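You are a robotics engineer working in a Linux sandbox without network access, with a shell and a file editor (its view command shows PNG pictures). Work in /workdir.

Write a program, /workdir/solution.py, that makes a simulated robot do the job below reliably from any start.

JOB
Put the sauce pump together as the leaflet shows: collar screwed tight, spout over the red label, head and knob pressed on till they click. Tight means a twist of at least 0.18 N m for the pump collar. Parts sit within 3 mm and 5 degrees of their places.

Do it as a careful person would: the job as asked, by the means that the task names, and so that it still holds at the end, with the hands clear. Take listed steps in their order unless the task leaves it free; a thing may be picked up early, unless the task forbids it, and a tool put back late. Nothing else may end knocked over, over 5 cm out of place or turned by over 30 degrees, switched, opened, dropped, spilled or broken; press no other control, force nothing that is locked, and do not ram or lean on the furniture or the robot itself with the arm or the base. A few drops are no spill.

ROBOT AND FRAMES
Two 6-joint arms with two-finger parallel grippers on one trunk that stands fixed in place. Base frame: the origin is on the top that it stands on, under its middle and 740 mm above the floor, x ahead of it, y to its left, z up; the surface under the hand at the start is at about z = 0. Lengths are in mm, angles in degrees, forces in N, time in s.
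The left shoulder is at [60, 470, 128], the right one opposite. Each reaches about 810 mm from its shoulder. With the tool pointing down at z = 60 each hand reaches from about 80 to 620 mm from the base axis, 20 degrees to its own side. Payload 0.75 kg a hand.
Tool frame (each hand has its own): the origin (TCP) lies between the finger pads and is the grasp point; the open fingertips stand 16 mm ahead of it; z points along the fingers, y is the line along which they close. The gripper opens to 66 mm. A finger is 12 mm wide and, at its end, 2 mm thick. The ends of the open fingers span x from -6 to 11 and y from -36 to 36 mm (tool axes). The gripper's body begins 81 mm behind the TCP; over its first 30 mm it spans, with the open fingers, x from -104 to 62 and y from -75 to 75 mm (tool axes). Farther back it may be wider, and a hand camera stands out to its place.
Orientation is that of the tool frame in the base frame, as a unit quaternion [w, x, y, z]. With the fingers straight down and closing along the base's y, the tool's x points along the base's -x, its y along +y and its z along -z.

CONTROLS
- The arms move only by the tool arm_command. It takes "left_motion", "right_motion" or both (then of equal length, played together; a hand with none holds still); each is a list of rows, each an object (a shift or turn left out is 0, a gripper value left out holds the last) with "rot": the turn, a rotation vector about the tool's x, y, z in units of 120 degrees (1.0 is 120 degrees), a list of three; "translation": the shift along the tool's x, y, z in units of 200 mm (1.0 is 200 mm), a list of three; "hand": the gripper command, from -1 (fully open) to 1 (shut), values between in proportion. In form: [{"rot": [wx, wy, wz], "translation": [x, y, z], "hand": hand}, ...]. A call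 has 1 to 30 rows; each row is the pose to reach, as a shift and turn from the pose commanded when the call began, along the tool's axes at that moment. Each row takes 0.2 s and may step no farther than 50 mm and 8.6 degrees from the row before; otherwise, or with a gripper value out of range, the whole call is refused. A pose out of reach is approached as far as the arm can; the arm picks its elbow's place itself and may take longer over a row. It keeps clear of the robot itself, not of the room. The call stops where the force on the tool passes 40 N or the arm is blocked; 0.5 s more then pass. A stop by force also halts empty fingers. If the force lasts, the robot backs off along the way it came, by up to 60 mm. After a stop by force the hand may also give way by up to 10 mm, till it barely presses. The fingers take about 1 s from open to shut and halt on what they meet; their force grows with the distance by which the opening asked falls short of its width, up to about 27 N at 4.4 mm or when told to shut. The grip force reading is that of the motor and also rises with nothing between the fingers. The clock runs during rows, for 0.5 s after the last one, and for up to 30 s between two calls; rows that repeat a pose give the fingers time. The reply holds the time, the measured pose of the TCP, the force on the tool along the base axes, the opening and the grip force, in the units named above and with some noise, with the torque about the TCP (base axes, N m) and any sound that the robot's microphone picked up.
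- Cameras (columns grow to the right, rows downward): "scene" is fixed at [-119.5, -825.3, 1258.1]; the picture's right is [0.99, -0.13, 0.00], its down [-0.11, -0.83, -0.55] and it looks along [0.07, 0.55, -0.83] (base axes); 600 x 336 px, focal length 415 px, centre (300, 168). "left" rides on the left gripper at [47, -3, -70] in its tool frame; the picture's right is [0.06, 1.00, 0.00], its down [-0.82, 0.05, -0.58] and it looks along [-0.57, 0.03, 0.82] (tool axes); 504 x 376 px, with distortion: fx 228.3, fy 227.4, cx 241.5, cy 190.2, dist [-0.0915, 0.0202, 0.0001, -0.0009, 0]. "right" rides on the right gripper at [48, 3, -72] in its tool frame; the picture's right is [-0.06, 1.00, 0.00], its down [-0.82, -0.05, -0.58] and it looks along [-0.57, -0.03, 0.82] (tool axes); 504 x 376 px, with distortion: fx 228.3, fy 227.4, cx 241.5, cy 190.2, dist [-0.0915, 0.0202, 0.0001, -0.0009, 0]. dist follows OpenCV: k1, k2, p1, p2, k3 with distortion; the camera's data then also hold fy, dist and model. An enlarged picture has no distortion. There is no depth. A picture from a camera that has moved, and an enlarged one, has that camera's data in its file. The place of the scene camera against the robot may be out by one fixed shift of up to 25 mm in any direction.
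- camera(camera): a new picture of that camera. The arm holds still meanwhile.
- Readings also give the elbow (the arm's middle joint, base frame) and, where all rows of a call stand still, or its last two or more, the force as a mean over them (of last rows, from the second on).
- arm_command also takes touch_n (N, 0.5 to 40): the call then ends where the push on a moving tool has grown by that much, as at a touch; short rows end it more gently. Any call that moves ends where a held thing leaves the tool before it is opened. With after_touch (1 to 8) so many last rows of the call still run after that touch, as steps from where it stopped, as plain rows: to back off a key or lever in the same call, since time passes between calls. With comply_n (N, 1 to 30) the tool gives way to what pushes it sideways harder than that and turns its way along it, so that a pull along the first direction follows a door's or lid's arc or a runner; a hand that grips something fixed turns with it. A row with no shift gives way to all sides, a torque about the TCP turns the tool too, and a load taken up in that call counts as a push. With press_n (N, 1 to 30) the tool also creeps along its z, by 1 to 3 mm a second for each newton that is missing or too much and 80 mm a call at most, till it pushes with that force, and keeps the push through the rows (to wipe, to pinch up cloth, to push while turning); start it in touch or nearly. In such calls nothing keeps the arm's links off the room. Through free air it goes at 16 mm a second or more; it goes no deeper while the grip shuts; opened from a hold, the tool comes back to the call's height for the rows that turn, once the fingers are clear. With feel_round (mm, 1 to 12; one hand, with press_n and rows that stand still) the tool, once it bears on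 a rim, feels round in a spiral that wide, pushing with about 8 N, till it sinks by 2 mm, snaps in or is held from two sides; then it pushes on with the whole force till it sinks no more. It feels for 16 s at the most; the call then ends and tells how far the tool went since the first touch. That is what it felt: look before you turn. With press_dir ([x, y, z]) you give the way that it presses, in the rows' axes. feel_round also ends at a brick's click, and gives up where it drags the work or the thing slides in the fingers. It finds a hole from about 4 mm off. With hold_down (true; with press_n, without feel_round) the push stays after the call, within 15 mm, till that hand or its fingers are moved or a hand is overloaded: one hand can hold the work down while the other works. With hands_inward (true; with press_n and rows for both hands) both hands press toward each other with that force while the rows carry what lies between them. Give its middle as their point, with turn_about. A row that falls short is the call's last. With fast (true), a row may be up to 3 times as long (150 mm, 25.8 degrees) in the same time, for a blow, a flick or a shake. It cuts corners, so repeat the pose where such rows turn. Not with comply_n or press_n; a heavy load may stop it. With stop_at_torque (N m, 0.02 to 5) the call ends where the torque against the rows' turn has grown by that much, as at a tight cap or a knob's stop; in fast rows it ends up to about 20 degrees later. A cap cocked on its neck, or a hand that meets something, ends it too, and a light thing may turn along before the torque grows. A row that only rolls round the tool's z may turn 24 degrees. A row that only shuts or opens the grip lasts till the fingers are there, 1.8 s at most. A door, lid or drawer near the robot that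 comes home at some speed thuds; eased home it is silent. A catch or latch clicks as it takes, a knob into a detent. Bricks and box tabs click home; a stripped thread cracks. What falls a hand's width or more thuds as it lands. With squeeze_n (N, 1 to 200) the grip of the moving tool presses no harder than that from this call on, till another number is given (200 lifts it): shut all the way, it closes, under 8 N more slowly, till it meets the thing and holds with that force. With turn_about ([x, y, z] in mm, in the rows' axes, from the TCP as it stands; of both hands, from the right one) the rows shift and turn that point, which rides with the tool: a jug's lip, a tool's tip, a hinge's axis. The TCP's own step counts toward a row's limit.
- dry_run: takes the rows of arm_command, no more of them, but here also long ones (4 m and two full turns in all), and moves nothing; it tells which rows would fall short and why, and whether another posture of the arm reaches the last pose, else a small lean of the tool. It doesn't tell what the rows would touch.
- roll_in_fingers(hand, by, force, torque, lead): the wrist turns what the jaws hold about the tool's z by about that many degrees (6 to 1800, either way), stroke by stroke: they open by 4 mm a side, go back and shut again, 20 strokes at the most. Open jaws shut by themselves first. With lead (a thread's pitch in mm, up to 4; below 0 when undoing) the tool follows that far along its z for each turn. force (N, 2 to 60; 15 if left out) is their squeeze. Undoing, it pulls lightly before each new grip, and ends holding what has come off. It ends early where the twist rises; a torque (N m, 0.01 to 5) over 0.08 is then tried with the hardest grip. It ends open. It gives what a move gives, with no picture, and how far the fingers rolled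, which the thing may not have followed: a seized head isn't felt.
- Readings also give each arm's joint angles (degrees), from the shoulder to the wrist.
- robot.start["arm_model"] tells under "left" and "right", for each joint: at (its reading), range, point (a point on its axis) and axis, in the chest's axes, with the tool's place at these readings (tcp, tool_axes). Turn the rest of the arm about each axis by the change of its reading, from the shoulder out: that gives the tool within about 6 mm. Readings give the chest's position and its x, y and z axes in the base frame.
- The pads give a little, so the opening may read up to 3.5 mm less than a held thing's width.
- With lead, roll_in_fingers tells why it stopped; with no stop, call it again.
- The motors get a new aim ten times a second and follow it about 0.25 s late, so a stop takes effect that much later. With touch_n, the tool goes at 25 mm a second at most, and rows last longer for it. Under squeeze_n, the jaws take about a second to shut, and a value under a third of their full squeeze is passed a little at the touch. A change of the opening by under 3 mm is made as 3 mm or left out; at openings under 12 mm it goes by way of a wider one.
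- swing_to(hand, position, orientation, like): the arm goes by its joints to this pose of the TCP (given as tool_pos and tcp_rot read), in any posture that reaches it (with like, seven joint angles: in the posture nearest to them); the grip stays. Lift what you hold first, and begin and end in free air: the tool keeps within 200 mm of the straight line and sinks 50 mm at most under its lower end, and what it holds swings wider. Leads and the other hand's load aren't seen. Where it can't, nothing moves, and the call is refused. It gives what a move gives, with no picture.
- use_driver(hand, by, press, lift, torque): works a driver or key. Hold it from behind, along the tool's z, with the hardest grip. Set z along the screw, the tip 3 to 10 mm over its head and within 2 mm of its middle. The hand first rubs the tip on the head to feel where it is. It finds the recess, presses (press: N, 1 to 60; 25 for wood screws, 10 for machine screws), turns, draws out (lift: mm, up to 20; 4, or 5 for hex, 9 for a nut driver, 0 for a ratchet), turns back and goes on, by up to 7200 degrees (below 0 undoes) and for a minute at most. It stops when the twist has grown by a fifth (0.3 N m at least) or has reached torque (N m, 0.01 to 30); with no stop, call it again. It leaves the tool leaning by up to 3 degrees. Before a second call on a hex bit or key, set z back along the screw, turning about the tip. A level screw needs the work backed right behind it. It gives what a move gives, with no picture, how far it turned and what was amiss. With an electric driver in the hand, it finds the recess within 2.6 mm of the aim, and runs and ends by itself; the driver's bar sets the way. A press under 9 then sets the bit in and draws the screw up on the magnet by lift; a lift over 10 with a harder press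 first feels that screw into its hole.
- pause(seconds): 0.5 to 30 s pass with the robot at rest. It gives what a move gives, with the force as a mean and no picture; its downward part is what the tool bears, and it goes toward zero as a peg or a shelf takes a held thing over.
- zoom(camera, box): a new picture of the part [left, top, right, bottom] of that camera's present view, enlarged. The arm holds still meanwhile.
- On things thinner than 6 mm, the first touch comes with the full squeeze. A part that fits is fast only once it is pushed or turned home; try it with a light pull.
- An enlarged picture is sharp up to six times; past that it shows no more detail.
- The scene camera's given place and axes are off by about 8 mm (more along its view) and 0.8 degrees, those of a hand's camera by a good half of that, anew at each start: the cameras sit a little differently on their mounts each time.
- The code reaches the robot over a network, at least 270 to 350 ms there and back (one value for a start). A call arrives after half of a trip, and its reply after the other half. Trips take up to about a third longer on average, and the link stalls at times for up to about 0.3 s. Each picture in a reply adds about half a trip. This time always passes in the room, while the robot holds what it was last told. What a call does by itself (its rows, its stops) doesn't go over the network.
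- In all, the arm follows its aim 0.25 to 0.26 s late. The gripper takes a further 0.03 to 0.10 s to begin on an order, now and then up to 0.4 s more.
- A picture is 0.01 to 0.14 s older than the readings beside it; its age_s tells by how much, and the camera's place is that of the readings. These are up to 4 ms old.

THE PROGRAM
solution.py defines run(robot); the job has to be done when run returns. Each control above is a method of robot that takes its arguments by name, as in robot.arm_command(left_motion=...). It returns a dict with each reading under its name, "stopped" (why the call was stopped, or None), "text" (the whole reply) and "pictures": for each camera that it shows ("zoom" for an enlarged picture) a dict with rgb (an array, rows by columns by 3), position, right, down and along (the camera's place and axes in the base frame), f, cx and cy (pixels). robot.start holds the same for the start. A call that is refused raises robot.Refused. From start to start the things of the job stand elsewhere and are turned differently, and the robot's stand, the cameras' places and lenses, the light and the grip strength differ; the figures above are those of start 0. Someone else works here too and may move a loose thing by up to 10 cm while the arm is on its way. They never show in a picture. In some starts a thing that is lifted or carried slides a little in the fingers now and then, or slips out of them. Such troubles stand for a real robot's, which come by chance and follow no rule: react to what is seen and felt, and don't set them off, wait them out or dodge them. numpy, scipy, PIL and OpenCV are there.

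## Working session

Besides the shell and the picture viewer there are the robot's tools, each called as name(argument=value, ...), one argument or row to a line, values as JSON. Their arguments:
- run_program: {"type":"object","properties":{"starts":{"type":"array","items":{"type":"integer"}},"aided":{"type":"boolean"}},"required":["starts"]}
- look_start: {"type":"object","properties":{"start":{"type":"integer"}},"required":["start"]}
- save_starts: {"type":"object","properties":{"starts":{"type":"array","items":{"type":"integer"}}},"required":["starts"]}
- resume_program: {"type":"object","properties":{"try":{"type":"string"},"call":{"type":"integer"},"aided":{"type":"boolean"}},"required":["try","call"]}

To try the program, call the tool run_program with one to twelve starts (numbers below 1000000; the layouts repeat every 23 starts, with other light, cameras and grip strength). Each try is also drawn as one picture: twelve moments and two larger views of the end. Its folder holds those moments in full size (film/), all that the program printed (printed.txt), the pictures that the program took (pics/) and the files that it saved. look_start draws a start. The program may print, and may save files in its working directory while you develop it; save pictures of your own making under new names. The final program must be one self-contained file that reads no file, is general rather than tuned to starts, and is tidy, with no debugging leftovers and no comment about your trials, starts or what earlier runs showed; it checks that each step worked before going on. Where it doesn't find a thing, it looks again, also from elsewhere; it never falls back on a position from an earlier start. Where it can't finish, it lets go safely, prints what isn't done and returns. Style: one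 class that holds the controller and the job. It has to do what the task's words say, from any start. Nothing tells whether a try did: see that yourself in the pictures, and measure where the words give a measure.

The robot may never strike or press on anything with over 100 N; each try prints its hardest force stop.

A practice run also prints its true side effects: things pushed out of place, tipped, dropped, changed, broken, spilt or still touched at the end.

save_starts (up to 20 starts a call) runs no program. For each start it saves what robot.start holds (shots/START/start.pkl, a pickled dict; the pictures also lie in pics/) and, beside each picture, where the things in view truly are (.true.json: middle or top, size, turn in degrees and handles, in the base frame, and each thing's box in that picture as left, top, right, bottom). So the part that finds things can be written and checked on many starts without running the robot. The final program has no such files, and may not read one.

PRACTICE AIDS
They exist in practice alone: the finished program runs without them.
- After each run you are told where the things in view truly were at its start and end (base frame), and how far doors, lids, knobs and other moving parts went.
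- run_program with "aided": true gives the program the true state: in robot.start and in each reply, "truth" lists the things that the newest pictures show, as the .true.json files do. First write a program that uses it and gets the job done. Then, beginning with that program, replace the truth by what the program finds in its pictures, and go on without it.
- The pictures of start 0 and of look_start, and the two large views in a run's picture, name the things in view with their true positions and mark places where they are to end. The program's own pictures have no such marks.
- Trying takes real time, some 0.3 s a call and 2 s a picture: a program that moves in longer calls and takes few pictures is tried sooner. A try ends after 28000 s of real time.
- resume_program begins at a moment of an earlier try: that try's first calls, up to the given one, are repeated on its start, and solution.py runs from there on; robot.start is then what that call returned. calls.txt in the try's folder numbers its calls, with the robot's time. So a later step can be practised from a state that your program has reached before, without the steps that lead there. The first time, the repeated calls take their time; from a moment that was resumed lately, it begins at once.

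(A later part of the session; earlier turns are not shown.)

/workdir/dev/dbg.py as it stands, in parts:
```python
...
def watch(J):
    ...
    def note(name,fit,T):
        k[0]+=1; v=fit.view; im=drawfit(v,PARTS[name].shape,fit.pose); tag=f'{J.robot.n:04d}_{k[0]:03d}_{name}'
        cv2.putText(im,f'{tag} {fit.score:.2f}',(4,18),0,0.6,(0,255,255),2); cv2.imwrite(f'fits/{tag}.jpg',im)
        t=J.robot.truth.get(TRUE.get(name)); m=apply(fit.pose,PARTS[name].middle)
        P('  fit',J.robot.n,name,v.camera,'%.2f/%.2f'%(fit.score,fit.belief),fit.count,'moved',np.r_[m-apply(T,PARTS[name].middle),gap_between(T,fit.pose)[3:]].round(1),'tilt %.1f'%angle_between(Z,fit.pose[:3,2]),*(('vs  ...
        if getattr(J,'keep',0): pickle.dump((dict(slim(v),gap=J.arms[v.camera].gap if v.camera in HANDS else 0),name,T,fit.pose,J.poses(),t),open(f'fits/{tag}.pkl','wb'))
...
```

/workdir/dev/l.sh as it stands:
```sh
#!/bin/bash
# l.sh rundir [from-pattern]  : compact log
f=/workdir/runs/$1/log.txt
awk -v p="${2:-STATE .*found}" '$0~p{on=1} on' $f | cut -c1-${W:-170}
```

run_program(
  starts=[5,12,13,0],
  aided=true,
)

```text
start 5: the program ran to its end; ended at 1588 s after 693 calls; force stops 0; side effects: none; picture: runs/025_start5/film.png
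truly, at the start (base frame, mm): sauce crock middle [188.0, -9.0, 60.0], turned 61.0 degrees; crock lid middle [-173.0, -214.0, 23.0], turned 62.0 degrees; pump cylinder middle [91.0, 51.0, 64.0], turned -133.0 degrees; valve ball middle [332.0, 125.0, 16.0], turned -96.0 degrees; pump spring middle [40.0, 80.0, 31.0], turned -16.0 degrees; pump piston middle [127.0, 105.0, 10.0], turned -55.0 degrees; portion ring middle [232.0, 147.0, 15.0], turned 45.0 degrees; pump collar middle [120.0, -136.0, 13.0], turned 21.0 degrees; spout head middle [297.0, 222.0, 18.0], turned -96.0 degrees; pump knob middle [-103.0, -373.0, 14.0], turned -150.0 degrees; glass cloth middle [397.0, 453.0, 24.0], its own corners [[373.0, 357.0, 13.0], [314.0, 478.0, 1.0], [406.0, 472.0, 58.0], [549.0, 420.0, 2.0]], 25% lying open; blue peg board middle [276.0, 191.0, 27.0], turned 45.0 degrees
truly, at the end (base frame, mm): sauce crock middle [189.0, -6.0, 60.0], turned 60.0 degrees; crock lid middle [189.0, -6.0, 127.0], turned 60.0 degrees; pump cylinder middle [189.0, -5.0, 87.0], turned 120.0 degrees; valve ball middle [189.0, -5.0, 42.0], turned 127.0 degrees; pump spring middle [189.0, -5.0, 90.0], turned 74.0 degrees; pump piston middle [189.0, -6.0, 158.0], turned -23.0 degrees; portion ring middle [189.0, -6.0, 183.0], turned 75.0 degrees; pump collar middle [189.0, -6.0, 142.0], turned -138.0 degrees; spout head middle [297.0, 220.0, 18.0], turned -95.0 degrees; pump knob middle [-103.0, -373.0, 14.0], turned -150.0 degrees; glass cloth middle [397.0, 453.0, 24.0], its own corners [[373.0, 357.0, 13.0], [314.0, 478.0, 1.0], [406.0, 472.0, 58.0], [549.0, 420.0, 2.0]], 25% lying open; blue peg board middle [276.0, 190.0, 27.0], turned 45.0 degrees
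Not done: ring, head, knob

start 12: the program ran to its end; ended at 716 s after 330 calls; force stops 0; side effects: none; picture: runs/025_start12/film.png
truly, at the start (base frame, mm): sauce crock middle [185.0, 7.0, 60.0], turned 45.0 degrees; crock lid middle [-132.0, -192.0, 23.0], turned 10.0 degrees; pump cylinder middle [364.0, 10.0, 17.0], turned -133.0 degrees; valve ball middle [360.0, 158.0, 16.0], turned -148.0 degrees; pump spring middle [375.0, 318.0, 31.0], turned -34.0 degrees; pump piston middle [63.0, 108.0, 43.0], turned -158.0 degrees; portion ring middle [239.0, 144.0, 15.0], turned 43.0 degrees; pump collar middle [117.0, -321.0, 13.0], turned 27.0 degrees; spout head middle [346.0, 190.0, 28.0], turned 43.0 degrees; pump knob middle [272.0, -155.0, 9.0], turned -118.0 degrees; glass cloth middle [397.0, 453.0, 24.0], its own corners [[373.0, 357.0, 13.0], [314.0, 478.0, 1.0], [406.0, 472.0, 58.0], [549.0, 420.0, 2.0]], 25% lying open; blue peg board middle [284.0, 186.0, 27.0], turned 43.0 degrees
truly, at the end (base frame, mm): sauce crock middle [185.0, 7.0, 60.0], turned 45.0 degrees; crock lid middle [187.0, 10.0, 131.0], turned 44.0 degrees; pump cylinder middle [364.0, 10.0, 17.0], turned -133.0 degrees; valve ball middle [360.0, 158.0, 16.0], turned -148.0 degrees; pump spring middle [376.0, 316.0, 31.0], turned -35.0 degrees; pump piston middle [63.0, 108.0, 43.0], turned -158.0 degrees; portion ring middle [239.0, 144.0, 15.0], turned 43.0 degrees; pump collar middle [117.0, -321.0, 13.0], turned 27.0 degrees; spout head middle [346.0, 190.0, 28.0], turned 43.0 degrees; pump knob middle [272.0, -155.0, 9.0], turned -118.0 degrees; glass cloth middle [397.0, 453.0, 24.0], its own corners [[373.0, 357.0, 13.0], [314.0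, 478.0, 1.0], [406.0, 472.0, 58.0], [549.0, 420.0, 2.0]], 25% lying open; blue peg board middle [284.0, 186.0, 27.0], turned 43.0 degrees
Not done: lid, cylinder, ball, spring, piston, collar, ring, head, knob

start 13: the program ran to its end; ended at 814 s after 397 calls; force stops 0; side effects: sauce pump piston is still touched; picture: runs/025_start13/film.png
truly, at the start (base frame, mm): sauce crock middle [161.0, 3.0, 60.0], turned 46.0 degrees; crock lid middle [-157.0, -174.0, 23.0], turned 52.0 degrees; pump cylinder middle [368.0, 314.0, 64.0], turned -85.0 degrees; valve ball middle [295.0, 132.0, 16.0], turned -75.0 degrees; pump spring middle [327.0, 30.0, 12.0], turned -136.0 degrees; pump piston middle [94.0, 103.0, 43.0], turned -170.0 degrees; portion ring middle [232.0, 147.0, 15.0], turned 45.0 degrees; pump collar middle [100.0, -331.0, 13.0], turned 128.0 degrees; spout head middle [346.0, 187.0, 18.0], turned 10.0 degrees; pump knob middle [-107.0, -312.0, 17.0], turned 19.0 degrees; glass cloth middle [397.0, 453.0, 24.0], its own corners [[373.0, 357.0, 13.0], [314.0, 478.0, 1.0], [406.0, 472.0, 58.0], [549.0, 420.0, 2.0]], 25% lying open; blue peg board middle [276.0, 191.0, 27.0], turned 45.0 degrees
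truly, at the end (base frame, mm): sauce crock middle [161.0, 3.0, 60.0], turned 46.0 degrees; crock lid middle [161.0, 2.0, 127.0], turned 46.0 degrees; pump cylinder middle [160.0, 2.0, 87.0], turned 31.0 degrees; valve ball middle [160.0, 2.0, 42.0], turned -138.0 degrees; pump piston middle [95.0, 104.0, 96.0], turned -170.0 degrees; portion ring middle [232.0, 147.0, 15.0], turned 45.0 degrees; pump collar middle [100.0, -331.0, 13.0], turned 128.0 degrees; spout head middle [346.0, 187.0, 18.0], turned 10.0 degrees; pump knob middle [-107.0, -312.0, 17.0], turned 19.0 degrees; blue peg board middle [276.0, 191.0, 27.0], turned 45.0 degrees; glass cloth middle [397.0, 453.0, 24.0], its own corners [[373.0, 357.0, 13.0], [314.0, 478.0, 1.0], [406.0, 472.0, 58.0], [549.0, 420.0, 2.0]], 25% lying open; sauce pump leaflet middle [-242.0, 45.0, 133.0], turned 43.0 degrees; blue lid board middle [-124.0, -200.0, 8.0], turned 52.0 degrees

start 0: the program ran to its end; ended at 817 s after 365 calls; force stops 0; side effects: none; picture: runs/025_start0/film.png
truly, at the start (base frame, mm): sauce crock middle [115.0, -111.0, 60.0], turned -146.0 degrees; crock lid middle [-242.0, -268.0, 23.0], turned 54.0 degrees; pump cylinder middle [64.0, 287.0, 64.0], turned -42.0 degrees; valve ball middle [240.0, 59.0, 16.0], turned 145.0 degrees; pump spring middle [44.0, 86.0, 12.0], turned 130.0 degrees; pump piston middle [-49.0, -65.0, 43.0], turned -88.0 degrees; portion ring middle [182.0, 74.0, 15.0], turned 129.0 degrees; pump collar middle [-192.0, -436.0, 19.0], turned 31.0 degrees; spout head middle [266.0, 127.0, 28.0], turned 45.0 degrees; pump knob middle [-68.0, -168.0, 9.0], turned -164.0 degrees; glass cloth middle [326.0, 383.0, 24.0], its own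 corners [[303.0, 286.0, 13.0], [243.0, 407.0, 1.0], [336.0, 401.0, 58.0], [478.0, 349.0, 2.0]], 25% lying open; blue peg board middle [205.0, 120.0, 27.0], turned 45.0 degrees
truly, at the end (base frame, mm): sauce crock middle [114.0, -112.0, 60.0], turned -146.0 degrees; crock lid middle [115.0, -112.0, 127.0], turned 34.0 degrees; pump cylinder middle [115.0, -112.0, 87.0], turned 4.0 degrees; valve ball middle [115.0, -112.0, 42.0], turned 76.0 degrees; pump spring middle [-13.0, 82.0, 12.0], turned -103.0 degrees; pump piston middle [-49.0, -65.0, 43.0], turned -88.0 degrees; portion ring middle [182.0, 74.0, 15.0], turned 129.0 degrees; pump collar middle [-192.0, -436.0, 19.0], turned 31.0 degrees; spout head middle [266.0, 127.0, 28.0], turned 45.0 degrees; pump knob middle [-68.0, -168.0, 9.0], turned -164.0 degrees; glass cloth middle [326.0, 383.0, 24.0], its own corners [[303.0, 286.0, 13.0], [243.0, 407.0, 1.0], [336.0, 401.0, 58.0], [478.0, 349.0, 2.0]], 25% lying open; blue peg board middle [205.0, 120.0, 27.0], turned 45.0 degrees; blue lid board middle [-208.0, -293.0, 8.0], turned 54.0 degrees
```

```bash
cd /workdir; python3 dev/s.py 025
```

```text
025_start0 cpu 120 mem 644 ERR spring None; lid R (0,21,0) 64 0.94; cylinder L (60,127,0) 59 0.56; ball L (30,10,0) 35 0.79; spring R (0,54,0) 44 0.47; 
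025_start12 cpu 130 mem 662 ERR lid [-6.7  1.9 -0.3]; ERR ball None; ERR spring None; ERR collar [-6.9 -1.  -0.1]; lid R (0,21,0) 64 0.94; 
   !! the crock is not where it was @281; 
   !! no hand reaches the lid @298; 
   !! no hand reaches the lid @305; 
   !! no hand reaches the lid @312; 
   !! no hand reaches the lid @319; 
   !! no hand reaches the lid @327; END
025_start13 cpu 146 mem 644 ERR lid [-11.1  -2.9  -6.1]; ERR spring None; ERR knob [-14.   -5.5  -8. ]; lid R (0,21,0) 64 0.95; 
   !! the crock is not where it was @213; cylinder L (-60,127,0) 59 0.57; ball L (0,10,0) 35 0.97; spring R (45,54,0) 44 0.68; piston R (15,64,0) 34 0.85; 
025_start5 cpu 138 mem 663 lid R (0,21,0) 64 0.96; 
   !! the crock is not where it was @213; cylinder R (15,127,0) 59 0.88; ball L (-30,10,0) 35 0.74; spring L (15,54,0) 44 0.88; piston L (-90,44,3.5) 34 0.3; collar R (-15,15,0) 66.0 0.83; scr right -315 0.0; ring L (-30,10.5,0) 48 0.64; 
   !! the ring is not home @547; 
   !! the ring is not home @577; 
   !! the ring is not home @606; 
   !! the ring is not home @632; 
   !! the ring is not home @661; 
   !! the ring is not home @690; END
```

```bash
cd /workdir; tail -12 runs/025_start0/log.txt | cut -c1-300; echo; tail -5 runs/025_start13/log.txt | cut -c1-300
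```

```text
                        ~~~~~~~~~~~~~~~~~~~~~~^^^^^^^^^^^^^^^^^^^^^^^^^^^^^^^^^^^^^^^
  File "solution.py", line 1841, in f
    s.n+=1; r=getattr(s.r,k)(**kw); s.note(r); s.last=r; return r
              ~~~~~~~~~~~~~~^^^^^^
           ~~~~~~~~~~~~^^
Refused: row 1 steps farther than a row can; nothing moved

STATE crash call 365

Refused: row 11 steps farther than a row can; nothing moved

STATE crash call 397
```

```bash
cd /workdir; f(){ sed 's/ vs truth/ vT/; s/ tilt / t/; s/  */ /g' | cut -c1-130; }; echo == 12; dev/l.sh 025_start12 "^label" | f | grep -v "^ TRUE\|^cpu" | awk '/ball|spring|ERR|STATE|grip|lid|crock|st |TROUBLE|inspect|off/' | head -75
```

```text
== 12
 fit 73 lid scene 0.84/0.84 504 moved [ 0.6 -0.5 0.2 -0.1 0.5 -0.6] t0.5 vT [-2.3 2.9 -0.3] 0
 fit 83 spring scene 0.10/0.10 593 moved [ 0.8 3.6 0. -0. -0. -0.1] t90.0 vT [ -1.4 77.1 -19.5] 0
 fit 84 spring scene 0.12/0.12 537 moved [0.1 0.8 0. 0. 0. 0. ] t0.0 vT [ 27. 149.7 0. ] 0
 fit 85 spring scene 0.20/0.20 572 moved [-1.7 0.7 -0.4 5.5 10.2 0.1] t11.6 vT [ -27.2 -105.9 7.6] 0
 fit 86 spring scene 0.17/0.17 412 moved [-0.6 1.3 0.1 -0. 0. -0.9] t90.0 vT [-639.9 -52.3 -19.5] 0
 fit 87 spring scene 0.41/0.41 566 moved [ -2.4 1.2 -0.1 -2.4 -11.6 -1.2] t78.2 vT [ -4.2 -0.7 -19.7] 0
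 fit 88 spring scene 0.75/0.00 112 moved [ 0.3 1.4 -0.1 0.1 0. -0. ] t0.1 vT [-261.1 -405.9 -0.1] 0
 fit 89 ball scene 0.35/0.35 48 moved [-3. -0. 0.2 0. 0. -0. ] t0.0 vT [-50. 53. -0.3] 33
 fit 90 ball scene 0.36/0.36 48 moved [ 3.2 -0. -0.2 0. 0. -0. ] t0.0 vT [-13.7 159.8 -8.7] 33
 fit 91 ball scene 0.37/0.00 32 moved [-3.3 12.2 1.3 -4.4 0. 0.4] t4.4 vT [-695.2 52.1 -7.2] 33
 fit 92 ball scene 0.23/0.23 48 moved [-2.3 -0.1 0.1 -0. -0. -0. ] t0.0 vT [-40.6 279.3 -8.4] 33
 fit 93 ball scene 0.38/0.38 32 moved [ 1.5 2. -0.9 -0.7 0.4 -0.1] t0.8 vT [-661.3 -567.7 -9.4] 33
 fit 94 ball scene 0.33/0.33 32 moved [ 1.9 -1.1 -0.2 0. 0. -0. ] t0.0 vT [-461.9 253.5 -8.7] 33
 fit 100 spring left 0.23/0.23 605 moved [-4.7 -2.2 0.1 -0. -0. 0.8] t78.2 vT [ -8.9 -2.9 -19.6] 0
 fit 106 ball right 0.20/0.20 104 moved [-17. -17.8 2.7 7.8 -3.6 0.8] t7.8 vT [-678.3 -585.5 -6.7] 33
 fit 111 ball left 0.37/0.37 59 moved [36.4 -6.5 1.3 8. 4.6 -0.6] t9.2 vT [ 22.7 153.3 -7.4] 33
 fit 114 ball left 0.16/0.00 65 moved [10.1 3.9 0.1 -0. 0. -0. ] t0.0 vT [-39.9 56.9 -0.3] 33
 fit 118 spring left 0.48/0.48 694 moved [-1.1 0.1 -2.6 -0.5 -0.9 0. ] t1.1 vT [-131.2 -179.7 5.4] 0
 fit 119 spring left 0.07/0.07 641 moved [-3.6 -0.3 0.1 -0. 0. -0.9] t90.0 vT [-295.1 -203.1 -19.4] 0
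 fit 120 ball left 0.43/0.00 12 moved [-2.9 2. 0.5 0.1 0. -0.2] t0.1 vT [-297. -18.9 -8. ] 33
 fit 124 spring left 0.19/0.19 696 moved [-3.7 7.4 0.3 10.3 -8.6 -1. ] t13.4 vT [-266.2 -202.2 0.3] 0
 fit 125 ball left 0.16/0.16 57 moved [ 1.9 2.7 0.1 -0. 0. 0. ] t0.0 vT [ -50.9 -120. -8.4] 33
 fit 129 spring left 0.06/0.06 704 moved [ 1.9 1.9 -0.2 0. 0. 0.9] t90.0 vT [-421.5 -422.1 -11.8] 0
 fit 130 spring left 0.27/0.27 558 moved [ 4.7 -0.3 -3. 9.8 15.1 0.3] t17.9 vT [-298. -214.7 -3. ] 0
 fit 131 ball left 0.21/0.21 71 moved [-2. 2.4 0.1 -0. -0. -0. ] t0.0 vT [-332.6 -208.2 -8.4] 33
 fit 135 spring left 0.11/0.11 725 moved [-12.9 -3.8 3.2 1.7 -5.4 -0.2] t5.7 vT [-269.6 -190.8 3.2] 0
 fit 136 spring left 0.05/0.05 462 moved [-0.5 1.3 0. -0. 0. -0.3] t90.0 vT [-204. 15.6 -19.5] 0
 fit 137 ball left 0.12/0.12 64 moved [ 3. 0.6 -0.1 -0. 0. -0. ] t0.0 vT [-144.2 -49.1 -8.6] 33
 fit 141 spring left 0.04/0.04 617 moved [ 2.1 -1.6 -0.2 -0. 0. 0. ] t0.0 vT [-433.6 10.7 -0.2] 0
 fit 142 spring left 0.45/0.45 189 moved [-3.1 21.2 2.9 -4.2 -8.2 1.1] t81.2 vT [-435.8 35.3 -16.7] 0
 fit 143 ball left 0.17/0.17 49 moved [-1.2 -2.9 0.1 0. -0. 0. ] t0.0 vT [-281.6 -47.9 -8.4] 33
 fit 146 spring left 0.04/0.04 626 moved [ 2.2 -3.4 -0.1 0. 0. 0.2] t81.2 vT [-433.6 31.9 -16.8] 0
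 fit 153 spring right 0.04/0.04 637 moved [-0.4 -1.3 0. 0. 0. 0.1] t90.0 vT [-223.2 -617.9 -19.5] 0
 fit 154 spring right 0.30/0.30 816 moved [-6.3 7. -0.2 7.3 10.3 0.3] t12.6 vT [-111.9 -505.1 -0.2] 0
 fit 155 ball right 0.41/0.00 12 moved [-1.8 -2.9 0.4 -0. -0. 0.7] t0.1 vT [-152.8 -485.2 -8.1] 33
 fit 159 spring right 0.85/0.00 84 moved [-17.4 -7.8 -0.3 0.1 -0.1 0.1] t90.0 vT [ -59.1 -246.1 -11.9] 0
 fit 160 ball right 0.26/0.26 61 moved [ 0.3 1.9 0.1 -0. -0. 0. ] t0.0 vT [ 41.4 -207.4 -8.4] 33
 fit 164 spring right 0.73/0.00 135 moved [-1.6 -4.4 0.6 3. 5. -0.4] t5.8 vT [-410.2 -647.3 8.6] 0
 fit 165 spring right 0.26/0.25 273 moved [-3.2 -9.2 1.6 3.9 -1.1 -0.4] t86.0 vT [-388. -652.7 -17.9] 0
 fit 166 ball right 0.36/0.00 22 moved [-2.2 0.3 0.1 0. -0. 0. ] t0.0 vT [-365.9 -479. -8.4] 33
 fit 173 spring left 0.27/0.27 784 moved [-0.8 5.8 -0.4 10.5 5.6 0.2] t11.9 vT [ 15.1 -12.5 -0.4] 0
 fit 174 spring left 0.13/0.13 595 moved [ 2. 1.3 -0. -0. 0. 0.7] t90.0 vT [ 25.9 2.6 -19.6] 0
 fit 175 ball left 0.37/0.37 64 moved [ 3.4 -4.8 -0.2 0. 0. 0. ] t0.0 vT [ 11.7 164.9 -8.7] 33
 fit 178 ball left 0.25/0.25 120 moved [ 9.5 -9.1 -0. 0. 0. -0. ] t0.0 vT [ 21.2 155.8 -8.7] 33
 fit 183 ball right 0.09/0.09 80 moved [ 0.5 -5. -0.1 0. 0. -0. ] t0.0 vT [-486.9 -267.3 -8.6] 33
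 fit 188 spring left 0.10/0.10 586 moved [-0.8 -0.3 -0. -0. 0. 0.4] t90.0 vT [-50.7 100.4 -19.6] 0
 fit 189 spring left 0.28/0.28 680 moved [-9.2 1.6 -0.1 -4.1 -0.6 0.4] t4.2 vT [-54.2 148.3 -0.1] 0
 fit 190 ball left 0.15/0.15 64 moved [ 0.3 -0.6 0. 0. 0. -0. ] t0.0 vT [-25.8 249.2 -8.5] 33
 fit 194 spring left 0.22/0.22 708 moved [-2.3 0.8 0.2 -0. 0. -0.3] t90.0 vT [-596.3 -12.1 -19.3] 0
 fit 195 spring left 0.18/0.18 714 moved [-1. -1.3 0.2 0.1 0. -0.1] t0.1 vT [-646.4 -34. 0.2] 0
 fit 196 ball left 0.35/0.35 72 moved [ -9.7 -1.5 2.7 -16. -22.2 2.4] t27.4 vT [-572. 164.5 -5.8] 33
 fit 200 ball left 0.07/0.07 120 moved [-7.5 8.7 -2.6 -2.1 -4.9 -0.1] t32.6 vT [-579.6 173.2 -8.3] 33
 fit 205 spring left 0.08/0.08 405 moved [-2.8 1. 0.2 0. 0. 1. ] t90.0 vT [-491. 32.1 -19.4] 0
 fit 206 spring left 0.16/0.16 763 moved [-0.9 2.3 0.1 0.1 -0. -0. ] t0.1 vT [-486.8 102.5 0.1] 0
 fit 207 ball left 0.36/0.00 24 moved [ 0.3 0.3 -0. -0. 0. 0. ] t0.0 vT [-452.4 177.9 -8.5] 33
 fit 214 spring right 0.09/0.09 711 moved [-7.3 -0.9 1.7 -2. 4.3 3.8] t85.3 vT [-688.4 -644.6 -17.9] 0
 fit 215 spring right 0.14/0.14 653 moved [-3.9 0.1 0.2 -0.3 -7.9 0. ] t7.9 vT [-698.8 -648.3 0.2] 0
 fit 216 ball right 0.13/0.13 52 moved [-0.3 -1.3 0.1 0. -0. 0. ] t0.0 vT [-671.8 -493.5 -8.4] 33
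 fit 222 spring left 0.31/0.31 810 moved [-0.5 -0.7 -0.9 -5.1 12.3 -0.2] t13.3 vT [-19.7 89.3 -0.9] 0
 fit 223 spring left 0.09/0.09 878 moved [-1.1 2.3 0. -0. 0. 0.6] t90.0 vT [ 15.6 114.8 -19.5] 0
 fit 224 ball left 0.23/0.23 72 moved [ 2.4 -1.9 -0.1 0. 0. 0. ] t0.0 vT [-13.6 322.2 -8.6] 33
 fit 230 spring right 0.09/0.02 342 moved [-4.2 -0.9 0.2 -0. 0. -1.7] t90.0 vT [-478.9 -641.5 -11.4] 0
 fit 231 spring right 0.13/0.13 796 moved [ 5.9 -2.6 -0. 0.1 -0.1 0. ] t0.1 vT [-288.1 -676. -0. ] 0
 fit 232 ball right 0.12/0.00 64 moved [10. 11.3 -0.5 -6.8 -1.8 -0.3] t7.1 vT [-376.7 -483.5 -9. ] 33
 fit 236 spring right 0.12/0.12 738 moved [ 1.3 0.7 -0.1 -0. 0. -0. ] t90.0 vT [-665.2 -734. -19.7] 0
 fit 237 spring right 0.16/0.16 728 moved [-6.6 -7.5 1.6 -8.3 2.9 0.2] t8.8 vT [-594. -832.6 1.6] 0
 fit 238 ball right 0.25/0.25 64 moved [-1.4 1.5 -0. -0. 0. 0. ] t0.0 vT [-528.5 -667.3 -8.5] 33
STATE 238_found call 238
off [4.37 1.03 0. ] yaw -1.547528545838162
 ERR board [284.0, 186.0, 27.0] 0 [ 0.4 -3.8 -0.5] 0
 ERR lid [-132.0, -192.0, 23.0] 0 [-6.7 1.9 -0.3] 1
 ERR cylinder [364.0, 10.0, 17.0] 88 [-0.8 -3. 0.3] 88
 ERR ball [360.0, 158.0, 16.0] 33 None 
 ERR spring [376.0, 316.0, 31.0] 0 None 
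 ERR piston [63.0, 108.0, 43.0] 0 [-1.4 0.3 -0.1] 1
```

```bash
cd /workdir; ls; ls src dev tmp | head -120; wc -l src/*.py
```

```text
dev
pics
runs
shots
solution.py
src
start0
tmp
tools_mont.py
dev:
__pycache__
build.py
dbg.py
devio.py
kin.py
l.sh
lib.py
m.py
s.py
shapefit.py

src:
a_geometry.py
b_shapes.py
c_parts.py
d_vision.py
e_arm.py
m_motion.py
n_looking.py
o_planning.py
p_handling.py
q_job.py

tmp:
a1.py
cal.pkl
d1.py
d2.py
d3.py
e1.py
e2.py
e3.py
e4.py
e5.py
e6.py
ed.py
f1.py
log.txt
m1.png
m2.png
o.txt
o0.txt
o1.txt
p1.py
t1.py
t2.py
t3.py
t4.py
t5.py
t6.py
t7.py
t8.py
t9.py
x1.py
x2.py
x3.py
x4.py
x5.py
x6.py
x7.py
x8.py
x9.py
xa.py
xb.py
   83 src/a_geometry.py
  213 src/b_shapes.py
   77 src/c_parts.py
  264 src/d_vision.py
  142 src/e_arm.py
  243 src/m_motion.py
  357 src/n_looking.py
  124 src/o_planning.py
  218 src/p_handling.py
  106 src/q_job.py
 1827 total
```

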